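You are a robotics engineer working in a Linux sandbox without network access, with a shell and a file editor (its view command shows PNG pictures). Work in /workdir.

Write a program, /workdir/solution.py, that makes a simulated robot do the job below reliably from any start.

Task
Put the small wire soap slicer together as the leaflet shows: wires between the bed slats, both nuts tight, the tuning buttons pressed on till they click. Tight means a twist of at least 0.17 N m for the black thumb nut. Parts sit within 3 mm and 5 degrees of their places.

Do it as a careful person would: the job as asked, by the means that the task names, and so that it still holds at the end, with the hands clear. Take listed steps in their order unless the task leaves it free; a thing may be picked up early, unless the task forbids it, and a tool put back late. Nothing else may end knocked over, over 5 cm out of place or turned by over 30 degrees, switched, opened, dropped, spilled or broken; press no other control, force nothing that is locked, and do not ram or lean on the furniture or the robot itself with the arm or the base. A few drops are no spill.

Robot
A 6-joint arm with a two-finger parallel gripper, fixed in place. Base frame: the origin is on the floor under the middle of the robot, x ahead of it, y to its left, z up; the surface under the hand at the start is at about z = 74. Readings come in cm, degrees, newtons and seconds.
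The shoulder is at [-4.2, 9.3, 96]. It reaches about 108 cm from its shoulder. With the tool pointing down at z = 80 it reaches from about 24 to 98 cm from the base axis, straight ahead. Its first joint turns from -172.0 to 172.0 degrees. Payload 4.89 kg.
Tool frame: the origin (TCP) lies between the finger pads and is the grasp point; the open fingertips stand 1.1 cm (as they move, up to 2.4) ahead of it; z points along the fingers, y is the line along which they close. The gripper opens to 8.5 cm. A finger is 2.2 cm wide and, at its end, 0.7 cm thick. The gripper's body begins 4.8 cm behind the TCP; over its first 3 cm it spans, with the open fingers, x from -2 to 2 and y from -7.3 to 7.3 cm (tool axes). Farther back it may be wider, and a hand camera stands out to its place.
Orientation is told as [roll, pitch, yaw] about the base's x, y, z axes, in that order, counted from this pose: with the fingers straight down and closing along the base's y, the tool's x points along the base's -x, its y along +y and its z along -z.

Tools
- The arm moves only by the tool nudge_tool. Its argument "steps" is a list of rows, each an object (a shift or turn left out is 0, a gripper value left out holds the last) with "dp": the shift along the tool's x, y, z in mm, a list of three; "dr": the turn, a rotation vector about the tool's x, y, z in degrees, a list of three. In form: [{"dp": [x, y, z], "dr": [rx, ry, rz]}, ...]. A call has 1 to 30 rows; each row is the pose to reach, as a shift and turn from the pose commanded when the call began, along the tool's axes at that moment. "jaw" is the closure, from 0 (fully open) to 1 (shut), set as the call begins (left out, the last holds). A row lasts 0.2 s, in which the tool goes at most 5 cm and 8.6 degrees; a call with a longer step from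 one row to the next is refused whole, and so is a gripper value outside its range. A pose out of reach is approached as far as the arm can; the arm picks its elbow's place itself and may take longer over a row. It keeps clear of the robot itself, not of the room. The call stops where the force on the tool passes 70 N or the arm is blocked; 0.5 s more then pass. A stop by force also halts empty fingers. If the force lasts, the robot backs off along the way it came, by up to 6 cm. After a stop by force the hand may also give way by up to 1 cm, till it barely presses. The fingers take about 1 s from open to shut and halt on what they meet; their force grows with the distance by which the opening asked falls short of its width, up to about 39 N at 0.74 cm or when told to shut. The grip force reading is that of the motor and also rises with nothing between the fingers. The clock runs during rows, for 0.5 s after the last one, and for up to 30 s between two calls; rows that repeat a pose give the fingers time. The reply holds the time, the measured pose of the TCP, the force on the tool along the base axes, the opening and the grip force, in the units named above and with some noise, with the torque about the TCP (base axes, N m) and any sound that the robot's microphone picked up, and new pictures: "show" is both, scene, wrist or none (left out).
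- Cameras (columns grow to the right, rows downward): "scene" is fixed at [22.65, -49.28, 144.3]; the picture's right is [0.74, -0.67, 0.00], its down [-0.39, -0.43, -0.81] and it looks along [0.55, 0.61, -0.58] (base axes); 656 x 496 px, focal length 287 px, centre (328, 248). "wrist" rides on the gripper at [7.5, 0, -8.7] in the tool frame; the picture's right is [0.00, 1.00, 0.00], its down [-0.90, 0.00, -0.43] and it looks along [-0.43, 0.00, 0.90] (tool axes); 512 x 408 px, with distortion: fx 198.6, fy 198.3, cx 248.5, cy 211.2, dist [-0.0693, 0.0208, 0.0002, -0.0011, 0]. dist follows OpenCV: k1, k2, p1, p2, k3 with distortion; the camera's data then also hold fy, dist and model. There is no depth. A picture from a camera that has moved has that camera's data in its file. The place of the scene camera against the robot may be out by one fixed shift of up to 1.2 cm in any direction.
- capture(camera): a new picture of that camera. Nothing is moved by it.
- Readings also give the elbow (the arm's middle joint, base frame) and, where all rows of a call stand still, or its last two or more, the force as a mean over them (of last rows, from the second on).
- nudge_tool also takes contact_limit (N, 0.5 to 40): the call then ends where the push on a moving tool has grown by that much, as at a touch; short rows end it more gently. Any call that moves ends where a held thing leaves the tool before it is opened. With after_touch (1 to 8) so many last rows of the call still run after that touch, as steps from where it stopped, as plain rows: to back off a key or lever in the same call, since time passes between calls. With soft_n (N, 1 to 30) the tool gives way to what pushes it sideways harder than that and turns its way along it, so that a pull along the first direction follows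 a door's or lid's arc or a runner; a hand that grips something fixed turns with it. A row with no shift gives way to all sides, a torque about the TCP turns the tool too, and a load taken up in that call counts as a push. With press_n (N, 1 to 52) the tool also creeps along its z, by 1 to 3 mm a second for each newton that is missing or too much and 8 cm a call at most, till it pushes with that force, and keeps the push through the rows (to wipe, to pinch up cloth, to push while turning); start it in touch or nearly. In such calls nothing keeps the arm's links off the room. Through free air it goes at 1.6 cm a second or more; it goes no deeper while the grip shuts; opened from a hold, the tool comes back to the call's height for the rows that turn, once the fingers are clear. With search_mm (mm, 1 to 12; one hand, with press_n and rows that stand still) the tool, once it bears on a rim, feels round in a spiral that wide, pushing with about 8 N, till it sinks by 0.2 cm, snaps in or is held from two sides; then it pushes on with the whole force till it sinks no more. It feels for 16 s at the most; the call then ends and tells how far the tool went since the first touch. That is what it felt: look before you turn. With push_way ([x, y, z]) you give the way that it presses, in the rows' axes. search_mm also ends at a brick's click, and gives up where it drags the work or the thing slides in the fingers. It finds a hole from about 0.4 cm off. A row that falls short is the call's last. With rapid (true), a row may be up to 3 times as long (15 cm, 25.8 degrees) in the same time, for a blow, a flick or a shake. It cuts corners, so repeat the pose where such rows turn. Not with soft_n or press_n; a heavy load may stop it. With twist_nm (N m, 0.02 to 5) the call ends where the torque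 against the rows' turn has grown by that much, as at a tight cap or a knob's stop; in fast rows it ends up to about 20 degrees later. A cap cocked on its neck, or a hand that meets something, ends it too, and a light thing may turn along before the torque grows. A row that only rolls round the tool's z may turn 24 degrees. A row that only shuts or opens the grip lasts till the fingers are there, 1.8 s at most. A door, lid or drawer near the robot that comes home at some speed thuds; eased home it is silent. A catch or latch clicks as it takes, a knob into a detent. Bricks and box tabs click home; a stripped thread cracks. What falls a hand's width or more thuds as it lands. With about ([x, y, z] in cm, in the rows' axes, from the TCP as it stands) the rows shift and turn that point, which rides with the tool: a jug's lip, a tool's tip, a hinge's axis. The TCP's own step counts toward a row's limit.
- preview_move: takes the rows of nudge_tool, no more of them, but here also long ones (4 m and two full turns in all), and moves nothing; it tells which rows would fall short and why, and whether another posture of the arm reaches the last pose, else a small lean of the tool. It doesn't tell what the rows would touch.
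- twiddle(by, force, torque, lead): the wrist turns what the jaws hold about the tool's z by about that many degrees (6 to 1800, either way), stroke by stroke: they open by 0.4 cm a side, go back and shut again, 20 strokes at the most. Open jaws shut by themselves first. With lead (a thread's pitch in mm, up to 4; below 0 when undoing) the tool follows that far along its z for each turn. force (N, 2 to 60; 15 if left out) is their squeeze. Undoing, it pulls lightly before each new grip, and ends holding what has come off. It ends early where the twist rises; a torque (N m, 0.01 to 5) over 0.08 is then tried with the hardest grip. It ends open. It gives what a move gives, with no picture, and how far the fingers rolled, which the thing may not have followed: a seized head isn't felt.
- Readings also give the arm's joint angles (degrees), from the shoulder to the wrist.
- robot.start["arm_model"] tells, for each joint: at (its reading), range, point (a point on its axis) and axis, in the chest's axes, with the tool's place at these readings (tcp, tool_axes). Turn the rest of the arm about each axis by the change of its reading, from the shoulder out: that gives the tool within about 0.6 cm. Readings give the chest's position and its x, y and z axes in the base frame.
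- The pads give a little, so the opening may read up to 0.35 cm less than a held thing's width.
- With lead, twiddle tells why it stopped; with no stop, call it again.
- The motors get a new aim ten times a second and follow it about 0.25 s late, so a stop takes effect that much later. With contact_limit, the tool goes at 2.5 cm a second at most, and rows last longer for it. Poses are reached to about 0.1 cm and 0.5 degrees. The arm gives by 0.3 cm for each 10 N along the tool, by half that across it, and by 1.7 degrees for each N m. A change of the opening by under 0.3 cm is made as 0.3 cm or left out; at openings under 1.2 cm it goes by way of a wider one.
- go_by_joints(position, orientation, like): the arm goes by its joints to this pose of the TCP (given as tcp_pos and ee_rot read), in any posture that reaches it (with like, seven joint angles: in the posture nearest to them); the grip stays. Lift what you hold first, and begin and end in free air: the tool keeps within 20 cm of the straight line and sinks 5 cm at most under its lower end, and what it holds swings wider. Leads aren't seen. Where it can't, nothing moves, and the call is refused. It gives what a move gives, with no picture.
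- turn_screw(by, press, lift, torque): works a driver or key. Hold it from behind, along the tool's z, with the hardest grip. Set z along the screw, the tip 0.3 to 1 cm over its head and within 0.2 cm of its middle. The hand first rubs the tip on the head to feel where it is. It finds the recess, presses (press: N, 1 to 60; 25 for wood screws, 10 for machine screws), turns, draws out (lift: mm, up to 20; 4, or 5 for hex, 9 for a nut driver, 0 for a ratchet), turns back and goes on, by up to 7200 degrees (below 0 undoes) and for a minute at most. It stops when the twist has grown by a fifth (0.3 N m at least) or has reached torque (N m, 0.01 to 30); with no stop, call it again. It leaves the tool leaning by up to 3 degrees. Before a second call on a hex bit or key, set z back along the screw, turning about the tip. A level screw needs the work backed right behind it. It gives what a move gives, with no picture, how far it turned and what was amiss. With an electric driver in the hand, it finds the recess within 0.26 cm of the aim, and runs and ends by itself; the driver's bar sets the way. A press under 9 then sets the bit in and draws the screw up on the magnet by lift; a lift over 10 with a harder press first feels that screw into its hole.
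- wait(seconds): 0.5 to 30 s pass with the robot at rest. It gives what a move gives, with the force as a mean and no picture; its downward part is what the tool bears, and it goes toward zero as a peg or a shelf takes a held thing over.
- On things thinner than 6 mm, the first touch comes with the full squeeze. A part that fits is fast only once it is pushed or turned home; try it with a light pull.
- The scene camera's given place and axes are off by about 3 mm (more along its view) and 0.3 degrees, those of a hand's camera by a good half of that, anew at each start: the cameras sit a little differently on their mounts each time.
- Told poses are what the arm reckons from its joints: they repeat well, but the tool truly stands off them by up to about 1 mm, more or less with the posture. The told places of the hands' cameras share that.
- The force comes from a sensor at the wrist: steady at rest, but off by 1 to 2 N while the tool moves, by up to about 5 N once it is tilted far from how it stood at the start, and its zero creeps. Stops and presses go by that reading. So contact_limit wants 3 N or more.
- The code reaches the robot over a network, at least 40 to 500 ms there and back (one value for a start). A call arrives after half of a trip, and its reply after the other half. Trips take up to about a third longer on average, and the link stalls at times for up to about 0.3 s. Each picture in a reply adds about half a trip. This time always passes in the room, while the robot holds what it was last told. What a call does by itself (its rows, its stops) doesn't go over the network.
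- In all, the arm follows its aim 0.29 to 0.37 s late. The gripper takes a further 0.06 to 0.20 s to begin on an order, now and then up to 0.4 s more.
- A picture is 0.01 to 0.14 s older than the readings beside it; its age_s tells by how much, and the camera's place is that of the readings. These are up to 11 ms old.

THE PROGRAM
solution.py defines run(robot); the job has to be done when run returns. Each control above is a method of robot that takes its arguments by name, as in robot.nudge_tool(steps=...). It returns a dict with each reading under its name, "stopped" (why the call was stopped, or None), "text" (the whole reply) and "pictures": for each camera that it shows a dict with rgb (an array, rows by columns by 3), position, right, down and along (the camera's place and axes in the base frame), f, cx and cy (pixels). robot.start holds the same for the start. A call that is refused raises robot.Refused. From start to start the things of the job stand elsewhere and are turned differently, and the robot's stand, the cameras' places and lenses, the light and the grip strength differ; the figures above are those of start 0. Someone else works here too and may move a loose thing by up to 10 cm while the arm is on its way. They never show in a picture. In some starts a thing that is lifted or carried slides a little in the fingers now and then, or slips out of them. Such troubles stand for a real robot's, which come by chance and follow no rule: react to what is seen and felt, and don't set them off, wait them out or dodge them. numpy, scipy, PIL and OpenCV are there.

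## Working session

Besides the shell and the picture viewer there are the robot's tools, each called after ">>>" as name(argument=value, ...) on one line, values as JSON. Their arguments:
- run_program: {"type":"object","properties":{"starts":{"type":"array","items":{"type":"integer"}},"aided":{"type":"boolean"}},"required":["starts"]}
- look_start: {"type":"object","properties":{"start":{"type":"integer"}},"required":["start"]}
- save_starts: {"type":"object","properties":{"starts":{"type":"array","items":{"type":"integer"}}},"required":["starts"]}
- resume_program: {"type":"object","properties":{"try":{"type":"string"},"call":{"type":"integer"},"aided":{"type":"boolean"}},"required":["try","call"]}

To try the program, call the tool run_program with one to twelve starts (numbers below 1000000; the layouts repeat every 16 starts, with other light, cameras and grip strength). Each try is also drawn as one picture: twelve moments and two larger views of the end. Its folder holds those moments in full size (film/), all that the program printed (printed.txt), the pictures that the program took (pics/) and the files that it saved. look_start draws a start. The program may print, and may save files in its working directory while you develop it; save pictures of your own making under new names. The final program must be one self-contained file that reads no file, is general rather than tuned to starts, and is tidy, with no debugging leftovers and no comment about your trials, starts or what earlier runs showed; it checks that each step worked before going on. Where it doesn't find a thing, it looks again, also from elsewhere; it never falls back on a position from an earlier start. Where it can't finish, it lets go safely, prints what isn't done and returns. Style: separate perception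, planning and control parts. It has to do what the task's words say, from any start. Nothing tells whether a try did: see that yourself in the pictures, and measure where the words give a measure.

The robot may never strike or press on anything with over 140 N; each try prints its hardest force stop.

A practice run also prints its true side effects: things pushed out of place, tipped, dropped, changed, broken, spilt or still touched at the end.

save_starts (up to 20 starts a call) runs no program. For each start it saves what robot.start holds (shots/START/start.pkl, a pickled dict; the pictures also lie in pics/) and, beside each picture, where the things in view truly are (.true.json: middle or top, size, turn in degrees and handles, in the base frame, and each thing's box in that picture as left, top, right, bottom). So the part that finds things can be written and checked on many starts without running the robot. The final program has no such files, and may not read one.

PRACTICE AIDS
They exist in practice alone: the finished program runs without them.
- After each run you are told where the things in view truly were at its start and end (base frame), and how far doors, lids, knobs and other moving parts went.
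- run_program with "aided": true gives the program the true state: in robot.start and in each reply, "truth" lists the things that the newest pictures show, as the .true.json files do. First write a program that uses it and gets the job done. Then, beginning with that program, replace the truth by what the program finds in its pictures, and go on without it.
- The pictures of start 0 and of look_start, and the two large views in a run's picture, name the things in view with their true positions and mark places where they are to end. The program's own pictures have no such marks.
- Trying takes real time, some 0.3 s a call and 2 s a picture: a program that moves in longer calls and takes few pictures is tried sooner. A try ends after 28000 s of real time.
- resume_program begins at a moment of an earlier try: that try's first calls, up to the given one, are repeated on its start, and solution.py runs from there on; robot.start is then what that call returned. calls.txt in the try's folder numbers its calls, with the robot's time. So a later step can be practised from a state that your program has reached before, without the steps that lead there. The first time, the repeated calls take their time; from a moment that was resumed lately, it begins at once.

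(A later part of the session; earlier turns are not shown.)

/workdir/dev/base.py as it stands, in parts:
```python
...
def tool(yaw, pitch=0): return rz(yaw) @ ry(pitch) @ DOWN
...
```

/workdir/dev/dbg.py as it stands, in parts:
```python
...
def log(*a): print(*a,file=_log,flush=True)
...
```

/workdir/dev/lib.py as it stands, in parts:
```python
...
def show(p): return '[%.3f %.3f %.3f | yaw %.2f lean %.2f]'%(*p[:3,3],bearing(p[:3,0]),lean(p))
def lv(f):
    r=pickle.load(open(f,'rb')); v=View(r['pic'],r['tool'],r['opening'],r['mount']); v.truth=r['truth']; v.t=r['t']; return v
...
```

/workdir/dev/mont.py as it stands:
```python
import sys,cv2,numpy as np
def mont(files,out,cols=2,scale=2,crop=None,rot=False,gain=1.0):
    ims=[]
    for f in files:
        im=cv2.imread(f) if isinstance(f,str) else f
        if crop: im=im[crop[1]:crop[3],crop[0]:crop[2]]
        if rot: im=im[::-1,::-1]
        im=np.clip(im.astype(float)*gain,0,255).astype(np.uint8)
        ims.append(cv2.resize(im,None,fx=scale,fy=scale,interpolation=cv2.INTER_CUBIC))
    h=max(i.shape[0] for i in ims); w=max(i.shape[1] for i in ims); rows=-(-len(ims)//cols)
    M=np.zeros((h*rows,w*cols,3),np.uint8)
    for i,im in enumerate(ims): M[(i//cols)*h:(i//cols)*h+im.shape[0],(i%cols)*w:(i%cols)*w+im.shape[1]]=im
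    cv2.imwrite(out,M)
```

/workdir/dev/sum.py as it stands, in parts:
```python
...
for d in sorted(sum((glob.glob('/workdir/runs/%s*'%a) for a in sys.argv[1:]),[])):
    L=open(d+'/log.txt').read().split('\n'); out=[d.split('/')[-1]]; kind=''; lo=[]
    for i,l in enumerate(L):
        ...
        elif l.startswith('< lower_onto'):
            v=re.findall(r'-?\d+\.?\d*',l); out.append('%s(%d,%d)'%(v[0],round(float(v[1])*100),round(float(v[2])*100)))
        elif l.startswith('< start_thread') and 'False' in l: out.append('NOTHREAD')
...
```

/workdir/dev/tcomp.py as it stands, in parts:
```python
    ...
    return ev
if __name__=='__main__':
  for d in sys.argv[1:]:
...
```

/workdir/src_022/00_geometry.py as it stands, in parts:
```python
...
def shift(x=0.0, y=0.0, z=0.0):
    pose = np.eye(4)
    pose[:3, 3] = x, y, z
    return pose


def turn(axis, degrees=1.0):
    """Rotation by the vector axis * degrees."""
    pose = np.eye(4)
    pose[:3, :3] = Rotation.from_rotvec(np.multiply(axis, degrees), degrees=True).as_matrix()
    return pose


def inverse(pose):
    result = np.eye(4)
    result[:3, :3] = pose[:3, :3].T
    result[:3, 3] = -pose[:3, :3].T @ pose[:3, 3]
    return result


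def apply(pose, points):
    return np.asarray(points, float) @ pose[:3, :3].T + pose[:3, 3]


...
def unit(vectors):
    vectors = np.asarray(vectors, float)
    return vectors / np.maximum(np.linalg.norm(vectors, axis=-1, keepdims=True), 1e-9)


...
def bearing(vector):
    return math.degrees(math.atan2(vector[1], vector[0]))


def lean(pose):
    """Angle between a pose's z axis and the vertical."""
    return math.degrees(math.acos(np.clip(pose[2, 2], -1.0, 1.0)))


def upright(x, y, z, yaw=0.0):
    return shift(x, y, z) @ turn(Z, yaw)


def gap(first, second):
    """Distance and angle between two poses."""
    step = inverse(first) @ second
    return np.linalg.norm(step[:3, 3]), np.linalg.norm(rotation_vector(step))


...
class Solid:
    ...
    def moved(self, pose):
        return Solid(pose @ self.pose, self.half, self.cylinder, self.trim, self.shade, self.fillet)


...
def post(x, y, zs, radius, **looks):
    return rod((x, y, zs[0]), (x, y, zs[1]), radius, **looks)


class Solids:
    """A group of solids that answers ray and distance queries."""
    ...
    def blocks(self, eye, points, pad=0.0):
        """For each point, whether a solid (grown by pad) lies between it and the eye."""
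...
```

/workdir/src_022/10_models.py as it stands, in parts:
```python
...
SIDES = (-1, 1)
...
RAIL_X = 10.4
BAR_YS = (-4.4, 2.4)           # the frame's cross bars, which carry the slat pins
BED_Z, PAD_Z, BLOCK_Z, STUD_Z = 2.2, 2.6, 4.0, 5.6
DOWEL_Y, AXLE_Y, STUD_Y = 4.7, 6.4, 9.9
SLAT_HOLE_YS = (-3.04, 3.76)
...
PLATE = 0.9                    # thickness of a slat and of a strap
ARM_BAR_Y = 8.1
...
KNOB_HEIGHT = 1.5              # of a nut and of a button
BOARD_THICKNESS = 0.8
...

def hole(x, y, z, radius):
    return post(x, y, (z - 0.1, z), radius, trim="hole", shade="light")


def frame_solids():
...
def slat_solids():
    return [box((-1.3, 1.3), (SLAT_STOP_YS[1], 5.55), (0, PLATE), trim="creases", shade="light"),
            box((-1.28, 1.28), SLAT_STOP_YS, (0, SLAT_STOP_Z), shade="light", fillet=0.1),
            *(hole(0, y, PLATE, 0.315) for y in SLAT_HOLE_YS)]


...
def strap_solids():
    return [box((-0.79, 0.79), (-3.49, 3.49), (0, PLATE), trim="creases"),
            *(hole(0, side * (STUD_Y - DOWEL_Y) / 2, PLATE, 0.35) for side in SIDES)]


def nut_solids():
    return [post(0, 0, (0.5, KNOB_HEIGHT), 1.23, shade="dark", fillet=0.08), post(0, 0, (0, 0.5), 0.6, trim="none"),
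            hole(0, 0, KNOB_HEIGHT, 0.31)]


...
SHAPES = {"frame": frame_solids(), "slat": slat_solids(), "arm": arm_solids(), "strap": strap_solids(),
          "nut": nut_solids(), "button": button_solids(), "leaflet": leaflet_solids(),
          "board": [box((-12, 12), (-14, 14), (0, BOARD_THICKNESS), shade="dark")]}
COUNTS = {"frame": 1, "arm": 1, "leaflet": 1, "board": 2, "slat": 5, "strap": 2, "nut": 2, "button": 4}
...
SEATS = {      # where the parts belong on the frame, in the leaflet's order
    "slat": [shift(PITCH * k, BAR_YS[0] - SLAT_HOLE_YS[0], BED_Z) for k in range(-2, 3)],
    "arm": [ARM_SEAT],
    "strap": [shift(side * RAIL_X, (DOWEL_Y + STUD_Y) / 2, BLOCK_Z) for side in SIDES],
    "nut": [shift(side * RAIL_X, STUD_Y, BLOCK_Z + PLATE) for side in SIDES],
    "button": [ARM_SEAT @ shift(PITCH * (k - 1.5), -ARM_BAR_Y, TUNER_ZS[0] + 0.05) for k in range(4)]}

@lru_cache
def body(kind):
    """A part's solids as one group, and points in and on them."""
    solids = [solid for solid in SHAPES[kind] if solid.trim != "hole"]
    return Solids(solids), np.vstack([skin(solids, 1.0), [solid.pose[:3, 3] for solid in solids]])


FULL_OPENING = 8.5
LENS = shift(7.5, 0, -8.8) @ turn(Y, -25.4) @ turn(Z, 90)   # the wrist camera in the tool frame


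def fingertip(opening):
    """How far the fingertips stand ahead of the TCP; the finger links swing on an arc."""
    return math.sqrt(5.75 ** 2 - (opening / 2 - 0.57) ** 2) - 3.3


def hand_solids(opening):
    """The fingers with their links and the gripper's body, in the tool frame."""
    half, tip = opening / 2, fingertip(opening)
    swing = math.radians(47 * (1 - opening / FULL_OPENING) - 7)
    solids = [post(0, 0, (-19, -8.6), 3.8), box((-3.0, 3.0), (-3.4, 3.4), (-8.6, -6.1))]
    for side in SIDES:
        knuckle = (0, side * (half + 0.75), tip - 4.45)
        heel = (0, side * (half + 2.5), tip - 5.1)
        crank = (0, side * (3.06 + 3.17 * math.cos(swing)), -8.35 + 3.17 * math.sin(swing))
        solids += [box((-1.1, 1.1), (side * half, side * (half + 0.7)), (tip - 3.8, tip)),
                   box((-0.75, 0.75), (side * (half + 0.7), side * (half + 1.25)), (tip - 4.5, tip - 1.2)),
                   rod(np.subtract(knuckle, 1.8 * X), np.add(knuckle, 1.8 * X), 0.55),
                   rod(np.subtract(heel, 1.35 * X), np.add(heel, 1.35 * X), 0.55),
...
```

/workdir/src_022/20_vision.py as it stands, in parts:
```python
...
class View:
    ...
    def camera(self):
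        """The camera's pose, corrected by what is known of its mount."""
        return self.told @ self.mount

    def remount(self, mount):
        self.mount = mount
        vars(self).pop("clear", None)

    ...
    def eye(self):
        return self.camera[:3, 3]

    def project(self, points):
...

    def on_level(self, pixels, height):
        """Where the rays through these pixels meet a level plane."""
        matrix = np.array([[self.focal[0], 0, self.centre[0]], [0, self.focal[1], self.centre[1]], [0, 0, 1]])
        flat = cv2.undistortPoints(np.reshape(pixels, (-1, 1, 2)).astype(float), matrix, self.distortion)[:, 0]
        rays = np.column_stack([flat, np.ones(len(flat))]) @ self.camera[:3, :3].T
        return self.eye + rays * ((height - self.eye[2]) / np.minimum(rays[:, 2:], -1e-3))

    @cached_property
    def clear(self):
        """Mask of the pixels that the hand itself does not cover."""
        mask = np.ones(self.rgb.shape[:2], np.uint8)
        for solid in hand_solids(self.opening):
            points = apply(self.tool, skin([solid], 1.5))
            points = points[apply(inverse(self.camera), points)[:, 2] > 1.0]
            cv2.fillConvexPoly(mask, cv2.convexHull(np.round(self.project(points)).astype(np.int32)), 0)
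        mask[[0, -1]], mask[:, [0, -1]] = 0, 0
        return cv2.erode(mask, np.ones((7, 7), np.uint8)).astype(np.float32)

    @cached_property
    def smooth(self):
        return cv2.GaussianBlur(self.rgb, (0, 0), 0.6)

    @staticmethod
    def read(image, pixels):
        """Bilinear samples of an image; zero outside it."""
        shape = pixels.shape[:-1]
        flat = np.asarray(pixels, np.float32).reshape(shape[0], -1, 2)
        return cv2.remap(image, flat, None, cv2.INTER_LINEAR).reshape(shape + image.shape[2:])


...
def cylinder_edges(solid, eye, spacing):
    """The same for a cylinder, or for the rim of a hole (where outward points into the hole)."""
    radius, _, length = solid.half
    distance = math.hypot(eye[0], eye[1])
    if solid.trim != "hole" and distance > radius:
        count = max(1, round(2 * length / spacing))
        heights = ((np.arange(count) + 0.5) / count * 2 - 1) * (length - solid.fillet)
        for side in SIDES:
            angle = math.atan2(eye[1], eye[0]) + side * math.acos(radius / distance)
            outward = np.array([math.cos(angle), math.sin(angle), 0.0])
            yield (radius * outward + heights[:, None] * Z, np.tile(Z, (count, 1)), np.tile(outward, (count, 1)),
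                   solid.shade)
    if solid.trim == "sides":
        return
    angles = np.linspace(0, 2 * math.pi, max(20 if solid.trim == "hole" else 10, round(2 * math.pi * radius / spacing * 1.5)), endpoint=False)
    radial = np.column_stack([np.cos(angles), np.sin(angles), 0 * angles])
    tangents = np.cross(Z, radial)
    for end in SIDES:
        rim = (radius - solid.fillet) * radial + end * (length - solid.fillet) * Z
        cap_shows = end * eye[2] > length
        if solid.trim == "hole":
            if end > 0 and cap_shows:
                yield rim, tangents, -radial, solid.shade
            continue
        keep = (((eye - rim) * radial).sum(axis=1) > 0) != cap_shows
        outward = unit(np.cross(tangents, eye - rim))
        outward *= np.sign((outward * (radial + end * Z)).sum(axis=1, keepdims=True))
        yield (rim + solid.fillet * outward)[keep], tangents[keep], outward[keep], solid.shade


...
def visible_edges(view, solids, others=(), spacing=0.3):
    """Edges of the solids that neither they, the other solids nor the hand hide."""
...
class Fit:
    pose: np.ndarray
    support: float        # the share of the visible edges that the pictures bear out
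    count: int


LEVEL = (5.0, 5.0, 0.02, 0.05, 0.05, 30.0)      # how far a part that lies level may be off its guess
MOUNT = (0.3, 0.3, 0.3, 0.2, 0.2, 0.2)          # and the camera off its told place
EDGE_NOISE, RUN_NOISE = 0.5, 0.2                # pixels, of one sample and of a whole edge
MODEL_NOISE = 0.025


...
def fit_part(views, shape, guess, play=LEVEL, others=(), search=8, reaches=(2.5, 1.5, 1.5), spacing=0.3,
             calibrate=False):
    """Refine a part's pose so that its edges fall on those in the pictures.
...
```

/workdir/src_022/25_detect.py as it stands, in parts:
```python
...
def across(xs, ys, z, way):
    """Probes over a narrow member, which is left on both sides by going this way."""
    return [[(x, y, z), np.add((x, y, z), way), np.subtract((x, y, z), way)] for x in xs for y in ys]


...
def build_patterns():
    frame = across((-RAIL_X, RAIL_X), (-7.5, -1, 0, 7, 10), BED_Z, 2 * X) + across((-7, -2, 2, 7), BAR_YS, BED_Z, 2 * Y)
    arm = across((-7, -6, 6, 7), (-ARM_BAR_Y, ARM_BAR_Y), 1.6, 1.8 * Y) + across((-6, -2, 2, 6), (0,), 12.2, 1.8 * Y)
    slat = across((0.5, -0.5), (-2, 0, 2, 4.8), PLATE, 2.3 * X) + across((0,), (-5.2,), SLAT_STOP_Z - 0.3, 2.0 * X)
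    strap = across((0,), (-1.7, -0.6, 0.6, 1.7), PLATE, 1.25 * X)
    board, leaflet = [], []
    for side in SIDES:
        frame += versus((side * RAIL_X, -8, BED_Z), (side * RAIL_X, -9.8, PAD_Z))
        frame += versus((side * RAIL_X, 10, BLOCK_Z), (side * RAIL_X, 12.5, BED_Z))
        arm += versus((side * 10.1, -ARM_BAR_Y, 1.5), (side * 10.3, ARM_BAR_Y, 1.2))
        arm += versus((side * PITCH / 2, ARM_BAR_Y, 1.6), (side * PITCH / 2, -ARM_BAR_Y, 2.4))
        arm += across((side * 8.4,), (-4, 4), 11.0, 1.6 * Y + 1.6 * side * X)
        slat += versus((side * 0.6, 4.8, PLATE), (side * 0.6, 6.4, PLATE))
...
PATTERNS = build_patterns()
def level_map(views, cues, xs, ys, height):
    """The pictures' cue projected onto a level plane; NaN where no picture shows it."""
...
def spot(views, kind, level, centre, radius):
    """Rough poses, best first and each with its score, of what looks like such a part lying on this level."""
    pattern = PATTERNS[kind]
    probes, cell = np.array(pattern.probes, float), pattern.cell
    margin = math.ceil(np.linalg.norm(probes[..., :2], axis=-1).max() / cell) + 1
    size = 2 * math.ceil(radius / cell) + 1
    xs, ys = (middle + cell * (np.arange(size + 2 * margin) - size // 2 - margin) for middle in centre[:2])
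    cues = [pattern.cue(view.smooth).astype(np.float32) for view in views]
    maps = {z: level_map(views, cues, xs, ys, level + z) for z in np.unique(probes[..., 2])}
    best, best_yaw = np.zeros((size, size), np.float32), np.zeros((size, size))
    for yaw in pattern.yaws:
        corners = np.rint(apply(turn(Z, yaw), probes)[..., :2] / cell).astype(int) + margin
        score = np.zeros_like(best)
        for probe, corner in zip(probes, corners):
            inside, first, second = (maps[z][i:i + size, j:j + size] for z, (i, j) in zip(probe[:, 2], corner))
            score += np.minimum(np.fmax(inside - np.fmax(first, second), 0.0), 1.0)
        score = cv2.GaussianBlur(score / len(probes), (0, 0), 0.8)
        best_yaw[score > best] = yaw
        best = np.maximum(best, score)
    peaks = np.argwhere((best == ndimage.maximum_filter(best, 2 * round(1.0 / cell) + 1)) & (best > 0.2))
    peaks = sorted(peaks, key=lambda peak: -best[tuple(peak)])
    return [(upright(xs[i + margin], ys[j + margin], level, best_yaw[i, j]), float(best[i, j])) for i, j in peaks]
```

```bash
cd /workdir && python - <<'E'
exec(open('/workdir/dev/lib.py').read())
ims=[]
for f in sorted(glob.glob('runs/024_start57/v*.pkl')):
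    v=lv(f); c=v.project(np.array([43.8,65.4,74.6])).round().astype(int)
    im=np.pad(v.rgb,((30,30),(30,30),(0,0)))[c[1]:c[1]+60,c[0]:c[0]+60,::-1]
    ims.append(cv2.resize((255*(im/255)**0.55).astype(np.uint8),None,fx=5,fy=5,interpolation=cv2.INTER_CUBIC))
v=lv('runs/023_start57/v041.pkl');c=v.project(np.array([15.95,63.11,75.2])).round().astype(int)
im=np.pad(v.rgb,((30,30),(30,30),(0,0)))[c[1]:c[1]+60,c[0]:c[0]+60,::-1]
ims.append(cv2.resize((255*(im/255)**0.55).astype(np.uint8),None,fx=5,fy=5,interpolation=cv2.INTER_CUBIC))
mont(ims,'/tmp/a.png',cols=4,scale=1)
E
```

```text
(no output)
```

View /tmp/a.png

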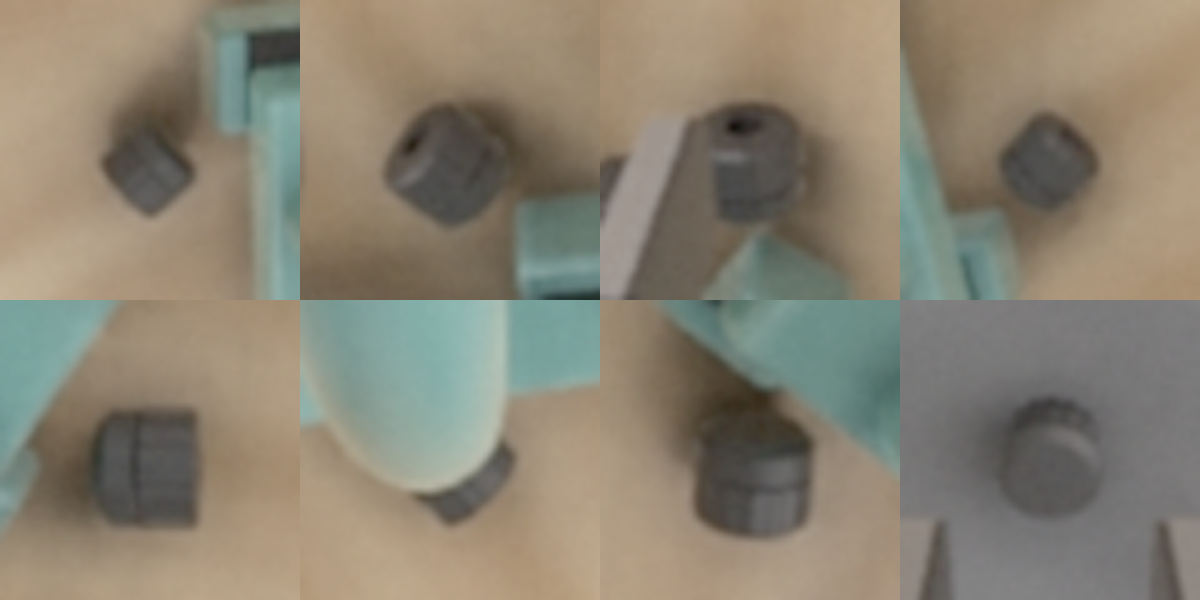

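```bash
cd /workdir && python - <<'E'
def sub(f,a,b):
    s=open(f).read(); assert a in s,(f,a); open(f,'w').write(s.replace(a,b,1))
M='src/10_models.py'
sub(M,'''def hole(x, y, z, radius):
    return post(x, y, (z - 0.1, z), radius, trim="hole", shade="light")
''','''def hole(x, y, z, radius):
    """The mouth of a hole; one at height zero opens downward."""
    return post(x, y, (z - 0.1 if z else 0.1, z), radius, trim="hole", shade="light")
''')
sub(M,"*(hole(0, y, PLATE, 0.315) for y in SLAT_HOLE_YS)]","*(hole(0, y, z, 0.315) for y in SLAT_HOLE_YS for z in (0, PLATE))]")
sub(M,"*(hole(0, side * (STUD_Y - DOWEL_Y) / 2, PLATE, 0.35) for side in SIDES)]","*(hole(0, side * (STUD_Y - DOWEL_Y) / 2, z, 0.35) for side in SIDES for z in (0, PLATE))]")
sub(M,'''    return [post(0, 0, (0.5, KNOB_HEIGHT), 1.23, shade="dark", fillet=0.08), post(0, 0, (0, 0.5), 0.6, trim="none"),
            hole(0, 0, KNOB_HEIGHT, 0.31)]''','''    return [post(0, 0, (0.5, KNOB_HEIGHT), 1.23, shade="dark", fillet=0.08), post(0, 0, (0, 0.5), 0.6, shade="dark"),
            *(hole(0, 0, z, 0.31) for z in (0, KNOB_HEIGHT))]''')
sub(M,'''FULL_OPENING = 8.5''','''@lru_cache
def middle(kind):
    points = body(kind)[1]
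    return (points.min(axis=0) + points.max(axis=0)) / 2


UPRIGHT = np.eye(4)
STANCES = {    # the ways in which a part can lie on a flat top
    "slat": [UPRIGHT, turn(Y, 90), turn(Y, -90), turn(X, -15) @ turn(Y, 180)],
    "arm": [UPRIGHT],
    "strap": [UPRIGHT, turn(Y, 90)],
    "nut": [UPRIGHT, turn(X, 38), turn(X, 90), turn(X, 180)],
    "button": [UPRIGHT, turn(X, 90), turn(X, 180)]}
ROUND = ("nut", "button")


def lying(kind, stance, point, yaw=0.0):
    """The pose of a part that lies in this stance with its middle over a point."""
    pose = turn(Z, yaw) @ stance @ shift(*-middle(kind))
    return shift(*point) @ shift(z=-apply(pose, body(kind)[1])[:, 2].min()) @ pose


def flipped(kind, pose):
    """The pose with top and bottom exchanged."""
    return pose @ shift(*middle(kind)) @ turn(Y, 180) @ shift(*-middle(kind))


FULL_OPENING = 8.5''')
V='src/20_vision.py'
s=open(V).read(); i=s.index('    def on_level'); j=s.index('    @cached_property\n    def clear'); s=s[:i]+s[j:]
s=s.replace('''    angles = np.linspace(0, 2 * math.pi, max(20 if solid.trim == "hole" else 10, round(2 * math.pi * radius / spacing * 1.5)), endpoint=False)
''','''    count = max(20 if solid.trim == "hole" else 10, round(3 * math.pi * radius / spacing))
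    angles = np.linspace(0, 2 * math.pi, count, endpoint=False)
''')
s=s.replace('''    count: int

''','''    count: int

    @property
    def merit(self):
        """The support, discounted where it rests on few edges."""
        return self.support * self.count / (self.count + 8)

''',1)
s=s.replace('''    @staticmethod
    def read(''','''    def sees(self, points, hiding):
        """For each point, whether it is in the picture and hidden neither by the hand nor by these solids."""
        ahead = apply(inverse(self.camera), points)[:, 2] > 1.0
        return ahead & (self.read(self.clear, self.project(points)) > 0.99) & ~hiding.blocks(self.eye, points)

    @staticmethod
    def read(''')
open(V,'w').write(s)
D='src/25_detect.py'
s=open(D).read().rstrip()+'''


def likeness(views, kind, pose, hiding):
    """How well each picture by itself shows a part's look at this pose, on average over those that see it."""
    pattern, scores = PATTERNS[kind], []
    probes = apply(pose, pattern.probes)
    for view in views:
        seen = view.sees(probes[:, 0] + 0.3 * Z, hiding)
        cue = pattern.cue(view.read(view.smooth, view.project(probes)))[seen]
        scores += list(np.clip(cue[:, 0] - cue[:, 1:].max(axis=1), 0.0, 1.0))
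    return sum(scores) / (len(scores) + len(probes) / 2)


def socket_shows(views, pose, hiding):
    """Above zero if a button's lower end shows the dark socket, below zero if plain, zero if unseen."""
    ways = np.array([turn(Z, angle)[:3, 0] for angle in range(0, 360, 45)])
    centre, ring = apply(pose, np.vstack([0 * X, 0.15 * ways])), apply(pose, 0.6 * ways)
    evidence = 0.0
    for view in views:
        facing = unit(view.eye - pose[:3, 3]) @ -pose[:3, 2]
        if facing > 0.25 and view.sees(ring + 0.1 * Z, hiding).all():
            inner, outer = (view.read(view.smooth, view.project(points)).mean(axis=1) for points in (centre, ring))
            evidence += facing * (0.75 - inner.min() / np.median(outer))
    return evidence


'''
s=s.replace("    xs, ys = (middle + cell * (np.arange(size + 2 * margin) - size // 2 - margin) for middle in centre[:2])","    xs, ys = (start + cell * (np.arange(size + 2 * margin) - size // 2 - margin) for start in centre[:2])")
s=s.replace('''    frame = across((-RAIL_X, RAIL_X), (-7.5, -1, 0, 7, 10), BED_Z, 2 * X) + across((-7, -2, 2, 7), BAR_YS, BED_Z, 2 * Y)
    arm = across((-7, -6, 6, 7), (-ARM_BAR_Y, ARM_BAR_Y), 1.6, 1.8 * Y) + across((-6, -2, 2, 6), (0,), 12.2, 1.8 * Y)
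''','''    frame = across((-RAIL_X, RAIL_X), (-7.5, -1, 0, 7, 10), BED_Z, 2 * X)
    frame += across((-7, -2, 2, 7), BAR_YS, BED_Z, 2 * Y)
    arm = across((-7, -6, 6, 7), (-ARM_BAR_Y, ARM_BAR_Y), 1.6, 1.8 * Y) + across((-6, -2, 2, 6), (0,), 12.2, 1.8 * Y)
''')
open(D,'w').write(s)
E
cat > src/30_scene.py <<'E'
# ======================================================================================
# Perception: what is where on the table
# ======================================================================================

NOMINAL_LEVEL = 74.0
LOOSE = (1.0, 1.0, 0.5, 8.0, 3.0, 10.0)         # play of a part that does not lie flat
FALLEN = (1.0, 1.0, 1.0, 12.0, 12.0, 12.0)      # and of one that may lie anyhow
HALF_LENGTHS = {"slat": 5.55, "strap": 3.5}
FIXTURES = ("frame", "board", "leaflet")


@dataclass(eq=False)
class Thing:
    kind: str
    pose: np.ndarray
    seat: np.ndarray = None       # its pose on the frame, once it has been put there
    askew: bool = False           # it does not simply stand on the table or on a board

    @property
    def position(self):
        return self.pose[:3, 3]

    @property
    def centre(self):
        return apply(self.pose, middle(self.kind))

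    @property
    def solids(self):
        return [solid.moved(self.pose) for solid in SHAPES[self.kind]]

    @property
    def points(self):
        return apply(self.pose, body(self.kind)[1])

    def distance(self, points, limit):
        """Least distance of the points from this thing, up to the limit."""
        solids, own = body(self.kind)
        local = apply(inverse(self.pose), points)
        near = ((local > own.min(axis=0) - limit) & (local < own.max(axis=0) + limit)).all(axis=1)
        return min(limit, solids.distance(local[near]).min()) if near.any() else limit


def ways_to_lie(kind, pose):
    """Guesses at the pose of a fallen part that looks roughly like one standing at this pose."""
    centre, yaw = apply(pose, middle(kind)), bearing(pose[:3, 0])
    ground = np.append(centre[:2], pose[2, 3])
    if kind in ROUND:
        return [lying(kind, stance, ground, yaw) for stance in STANCES[kind]
                for yaw in range(0, 360, 45 if abs(stance[2, 2]) < 0.99 else 360)]
    tilts = [0 * X, 14 * X, -14 * X] + ([10 * Y, -10 * Y] if kind == "arm" else [])
    guesses = [lying(kind, stance, 0 * X, end) for stance in STANCES[kind]
               for end in ((0,) if kind == "strap" else (0, 180))]
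    return [upright(*ground, yaw) @ turn(tilt) @ guess for guess in guesses for tilt in tilts]


class Scene:
    """The table and the things on it, as last seen."""

    def __init__(self):
        self.level, self.things = NOMINAL_LEVEL, []
        self.table_axes, self.table_limits = np.eye(3)[:2], np.array([[-1e3, -1e3], [1e3, 1e3]])

    # ---- what is known ----

    def all(self, kind):
        return [thing for thing in self.things if thing.kind == kind]

    def loose(self, kind):
        return [thing for thing in self.all(kind) if thing.seat is None]

    @property
    def mounted(self):
        return [thing for thing in self.things if thing.seat is not None]

    @property
    def frame(self):
        return self.all("frame")[0]

    def missing(self):
        return [kind for kind, count in COUNTS.items() if len(self.all(kind)) < count]

    def move_frame(self, pose):
        self.frame.pose = pose
        for thing in self.mounted:
            thing.pose = pose @ thing.seat

    def solids(self, without=()):
        """What can hide a part from the camera."""
        return [solid for thing in self.things if thing not in without and thing.kind != "board"
                for solid in thing.solids]

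    def clearance(self, points, without=(), limit=2.0):
        """Least distance of the points from the things, up to the limit."""
        return min([thing.distance(points, limit) for thing in self.things if thing not in without], default=limit)

    def inset(self, points):
        """How far the points stay inside the table's two ends, and inside its two long sides."""
        local = np.atleast_2d(points) @ self.table_axes.T
        return np.minimum(local - self.table_limits[0], self.table_limits[1] - local).min(axis=0)

    def headroom(self, points):
        """Least distance of the points from the table's top and from whatever stands beyond its ends."""
        return min(points[:, 2].min() - self.level, self.inset(points)[0] - 0.5)

    def board_depth(self, points):
        """For each point, how far inside a board's outline it is; negative beside the boards."""
        half = SHAPES["board"][0].half[:2]
        return np.max([(half - np.abs(apply(inverse(board.pose), points)[:, :2])).min(axis=1)
                       for board in self.all("board")] + [np.full(len(points), -99.0)], axis=0)

    def rest(self, kind, pose):
        """How a part at this spot stands on the table, on a board or across its edge, and the play of that."""
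        flat = upright(*pose[:2, 3], self.level, bearing(pose[:3, 0]))
        if kind in FIXTURES:
            return flat, LEVEL
        ys = np.linspace(-1, 1, 29) * HALF_LENGTHS.get(kind, 0.5)
        depths = self.board_depth(apply(flat, ys[:, None] * Y))
        if depths[len(ys) // 2] > 0:
            return shift(z=BOARD_THICKNESS) @ flat, LEVEL if depths[len(ys) // 2] > 1.0 else LOOSE
        if depths.max() < 0:
            return flat, LEVEL if depths.max() < -0.8 else LOOSE
        edge = min(ys[depths >= 0], key=abs)
        low = -np.sign(edge) * ys[-1]
        tilt = math.degrees(math.asin(np.clip(BOARD_THICKNESS / (edge - low), -0.3, 0.3)))
        return flat @ shift(y=low) @ turn(X, tilt) @ shift(y=-low), LOOSE

    def overlaps(self, thing):
        """Whether a thing would take up room that a known one holds."""
        boards = self.all("board")
        if thing.kind == "board":
            return any(gap(thing.pose, board.pose)[0] < 20 for board in boards)
        return self.clearance(thing.points, boards + [thing], 0.1) < -0.3

    def bears(self, thing):
        """Whether a thing could lie so: on something, and sunk into nothing."""
        points = thing.points
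        return -0.35 < min(points[:, 2].min() - self.level, self.clearance(points, [thing], 1.0)) < 0.45

    # ---- finding things ----

    def trace_table(self, views):
        """The table's outline: the rectangle round what has the colour of the frame's surroundings."""
        xs, ys = (start + np.arange(-80, 80, 0.5) for start in self.frame.position[:2])
        hue = level_map(views, [np.log((view.smooth[..., 0] + 10) / (view.smooth[..., 2] + 10)) for view in views],
                        xs, ys, self.level)
        wood = np.nanpercentile(hue[np.hypot(*np.meshgrid(xs - xs.mean(), ys - ys.mean())) < 15], 70)
        labels, _ = ndimage.label(ndimage.binary_opening(np.abs(hue - wood) < 0.2, iterations=2))
        sizes = np.bincount(labels.ravel())
        cells = np.argwhere((labels > 0) & (sizes[labels] > 0.1 * sizes[1:].max()))
        hull = cv2.convexHull(np.column_stack([xs[cells[:, 0]], ys[cells[:, 1]]]).astype(np.float32))
        corners = cv2.approxPolyDP(hull, 1.0, True)[:, 0]
        longest = max(corners - np.roll(corners, 1, axis=0), key=np.linalg.norm)
        self.table_axes = turn(Z, bearing(longest))[:3, :2].T
        local = hull[:, 0] @ self.table_axes[:, :2].T
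        self.table_limits = np.array([local.min(axis=0), local.max(axis=0)])

    def identify(self, views, kinds, centre, radius):
        """Add those missing things of these kinds that the pictures show standing around the centre."""
        others, found = self.solids(), []
        for kind in set(kinds) & set(self.missing()):
            level = self.level + (0 if kind in FIXTURES else BOARD_THICKNESS)
            tries = 2 * (COUNTS[kind] - len(self.all(kind))) + (1 if kind in FIXTURES else 4)
            for pose, score in spot(views, kind, level, centre, radius):
                guess, play = self.rest(kind, pose)
                if tries and self.inset(pose[:3, 3]).min() > 0 and not self.overlaps(Thing(kind, guess)):
                    if any(len(visible_edges(view, Thing(kind, guess).solids, others).points) > 8 for view in views):
                        tries -= 1
                        fit = fit_part(views, SHAPES[kind], guess, play, others, search=5)
                        if fit.merit > 0.5:
                            found.append((fit.merit + 0.5 * score, Thing(kind, fit.pose)))
        for _, thing in sorted(found, key=lambda item: -item[0]):
            if thing.kind in self.missing() and not self.overlaps(thing):
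                self.things.append(thing)

    def best_fit(self, views, kind, guesses, without=()):
        """The thing, and its merit, that explains the pictures best, starting from each of these poses."""
        others, shape = self.solids(without), SHAPES[kind]
        fits = [fit_part(views, shape, guess, FALLEN, others, 10, (2.5, 1.5), 0.45) for guess in guesses]
        fits = [fit_part(views, shape, fit.pose, FALLEN, others, 5)
                for fit in sorted(fits, key=lambda fit: -fit.merit)[:4]]
        options = [(fit.merit, Thing(kind, fit.pose, askew=True)) for fit in fits]
        for fit in fits:
            guess, play = self.rest(kind, fit.pose)
            if lean(fit.pose) < 25 and abs(guess[2, 3] - fit.pose[2, 3]) < 0.5:
                standing = fit_part(views, shape, guess, play, others, 5)
                options.append((standing.merit + 0.04, Thing(kind, standing.pose)))
        known, self.things = self.things, [thing for thing in self.things if thing not in without]
        options = [option for option in options if self.bears(option[1])]
        self.things = known
        return max(options, key=lambda option: option[0], default=(0.0, None))

    def candidates(self, views, kind, centre, radius):
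        """Things, best first, that may be a lost part lying anyhow around the centre."""
        hiding, rough, found = Solids(self.solids()), [], []
        akin = [thing for thing in self.things if PATTERNS[thing.kind].cue is PATTERNS[kind].cue]
        for height in np.arange(0, 4.1, BOARD_THICKNESS):
            for pose, _ in spot(views, kind, self.level + height, centre, radius)[:25]:
                thing = Thing(kind, pose)
                if self.inset(thing.centre).min() > 0 and not any(
                        other.kind == kind and np.linalg.norm(other.centre - thing.centre) < 1.5 for other in akin):
                    rough.append((likeness(views, kind, pose, hiding), thing))
        tried = []
        for _, thing in sorted(rough, key=lambda item: -item[0]):
            if len(tried) < 4 and all(np.linalg.norm(thing.centre - other.centre) > 2.0 for other in tried):
                tried.append(thing)
                found.append(self.best_fit(views, kind, ways_to_lie(kind, thing.pose)))
                if found[-1][0] > 0.75:
                    break
        return [thing for merit, thing in sorted(found, key=lambda item: -item[0]) if merit > 0.45]

    def resolve(self, thing, views):
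        """Settle from close pictures how a found part lies. Returns False if it is no such part."""
        kind = thing.kind
        standing = shift(*thing.centre) @ turn(Z, bearing(thing.pose[:3, 1]) - 90) @ shift(*-middle(kind))
        merit, best = self.best_fit(views, kind, [thing.pose] + ways_to_lie(kind, standing), [thing])
        if merit < 0.52:
            return False
        thing.pose, thing.askew = best.pose, best.askew
        other_way = flipped(kind, thing.pose)
        if kind == "button":
            hiding = Solids(self.solids([thing]))
            if socket_shows(views, other_way, hiding) > socket_shows(views, thing.pose, hiding):
                thing.pose, thing.askew = other_way, True
        elif kind == "strap" and lean(thing.pose) > 90:
            thing.pose = other_way
        return True

    # ---- measuring things ----

    def stance(self, thing):
        """The best guess at a loose thing's pose, and its play."""
        guess, play = self.rest(thing.kind, thing.pose)
        return (thing.pose, LOOSE) if thing.askew or play is LOOSE else (guess, play)

    def refresh(self, thing, views):
        """Refine a loose thing's pose in close pictures. Returns False if it is not where it was."""
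        fit = fit_part(views, SHAPES[thing.kind], *self.stance(thing), self.solids([thing]))
        if fit.support > 0.42:
            thing.pose = fit.pose
        return fit.support > 0.42

    def fit_assembly(self, views, guess, play, search=8):
        """Fit the frame and all that is mounted on it as one body."""
        shape = SHAPES["frame"] + [solid.moved(thing.seat) for thing in self.mounted for solid in SHAPES[thing.kind]]
        return fit_part(views, shape, guess, play, self.solids([self.frame, *self.mounted]), search)

    def measure_frame(self, views):
        """Refine the frame's pose, and with it all that is mounted. Returns False if it is not where it was."""
        fit = self.fit_assembly(views, self.rest("frame", self.frame.pose)[0], (0.3, 0.3, 0.04, 0.05, 0.05, 1.5))
        seen = fit.support > 0.55 and fit.count > 60
        if seen:
            self.move_frame(fit.pose)
        return seen

    def find_moved_frame(self, views):
        """Find the frame, with what is mounted on it, near where it was."""
        guesses = [pose for pose, _ in spot(views, "frame", self.level, self.frame.position, 14)[:5]]
        best = max((self.fit_assembly(views, guess, LEVEL, 10) for guess in guesses + [self.frame.pose]),
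                   key=lambda fit: fit.support)
        if best.support > 0.55:
            self.move_frame(best.pose)
        return best.support > 0.55

    def is_seated(self, thing, views):
        """Whether the pictures show a mounted part at its seat."""
        fit = fit_part(views, SHAPES[thing.kind], thing.pose, (0.3, 0.3, 0.3, 2, 2, 2), self.solids([thing]))
        distance, angle = gap(thing.pose, fit.pose)
        return fit.support > 0.5 and distance < 0.35 and angle < 3.0


E
cat > dev/t2.py <<'E'
exec(open('/workdir/dev/lib.py').read())
import re
def P(s):
    v=[float(x) for x in re.findall(r'-?\d+\.?\d*',s)]; return upright(*v[:4])
def scene_of(d):
    sc=Scene(); L=open(d+'/log.txt').read().split('\n'); i=[k for k,l in enumerate(L) if l.startswith('mount')][0]
    for l in L[i+1:i+20]:
        if not l.startswith('    ') or '#' in l: break
        sc.things.append(Thing(l.split()[0],P(l[l.index('['):])))
    sc.level=sc.frame.position[2]; return sc
if __name__=='__main__':
  for d in sorted(glob.glob('runs/02[23]*')):
    sc=scene_of(d); V=[lv(f) for f in sorted(glob.glob(d+'/v*.pkl'))[:5]]
    V=[v for v in V if bearing(v.tool[:3,3]-(6,0,0))>20]; sc.level=74
    sc.trace_table(V); print(d[-2:],int(d[-2:])%16,len(V),'%.1f'%bearing(sc.table_axes[0]),sc.table_limits.T.round(1).tolist())
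  sc=scene_of('runs/023_start57'); fr=upright(39.77,51.05,73.72,-162)
  sc.things=[t for t in sc.things if t.kind in('board','leaflet')]+[t for t in sc.all('button') if t.position[0]<14]+[Thing('frame',fr)]+[Thing(k,fr@s,s) for k in('slat','arm','strap','nut') for s in SEATS[k]]
  V=[lv('runs/023_start57/v04%d.pkl'%k) for k in(2,3)]; print(sc.measure_frame(V)); t0=time.time()
  C=sc.candidates(V,'button',np.array([30,62,0]),22); print([(c.centre,show(c.pose)) for c in C],time.time()-t0)
  W=[lv('runs/024_start57/v00%d.pkl'%k) for k in(2,5,7)]
  for w in W: w.remount(V[0].mount)
  th=C[0]; sc.things.append(th); print(sc.resolve(th,W),th.centre,th.pose[:3,2],time.time()-t0,[socket_shows([w],p,Solids(sc.solids([th]))) for w in W for p in (th.pose,flipped('button',th.pose))])
  sc=scene_of('runs/023_start61'); fr=sc.frame.pose
  sc.things=[t for t in sc.things if t.kind not in('arm','slat')]+[Thing('slat',fr@s,s) for s in SEATS['slat']]
  V=[lv('runs/023_start61/v03%d.pkl'%k) for k in(1,2)]; print(sc.measure_frame(V)); t0=time.time()
  C=sc.candidates(V,'arm',np.array([26,73,0]),22); print([(c.centre,show(c.pose)) for c in C],time.time()-t0)
E
python dev/t2.py
```

```text
32 0 4 -45.3 [[-57.4, 68.6], [47.8, 117.1]]
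35 3 4 -44.3 [[-66.4, 60.4], [62.3, 131.6]]
46 14 4 -44.3 [[-71.4, 55.3], [67.2, 136.7]]
48 0 4 -45.2 [[-57.5, 68.8], [47.8, 116.9]]
49 1 4 127.1 [[-58.9, 72.7], [-126.0, -56.6]]
50 2 4 -44.5 [[-57.1, 70.3], [57.5, 127.1]]
52 4 4 -45.0 [[-76.6, 48.5], [52.6, 120.8]]
53 5 4 -45.0 [[-62.4, 63.5], [52.9, 121.5]]
54 6 4 -44.8 [[-61.9, 64.1], [52.9, 121.6]]
55 7 4 -45.0 [[-72.0, 54.2], [52.7, 120.9]]
56 8 4 -44.5 [[-66.3, 59.3], [62.3, 130.4]]
57 9 4 -44.7 [[-72.6, 54.5], [48.1, 117.5]]
58 10 4 -44.5 [[-71.5, 54.0], [57.9, 126.0]]
60 12 4 -44.3 [[-56.5, 70.8], [62.4, 132.3]]
61 13 4 -45.3 [[-72.8, 53.7], [48.0, 117.2]]
True
[(array([43.81 , 65.358, 74.542]), '[43.190 65.781 74.542 | yaw 55.69 lean 90.04]')] 0.5789852142333984
True [43.732 65.358 74.66 ] [ 0.828 -0.561 -0.011] 0.9732904434204102 [np.float64(0.15166374940858068), 0.0, 0.0, 0.0, 0.0, np.float64(-0.03765174432388061)]
True
[(array([26.648, 73.338, 81.681]), '[27.019 73.101 75.471 | yaw -36.88 lean 4.06]')] 3.016305923461914
```

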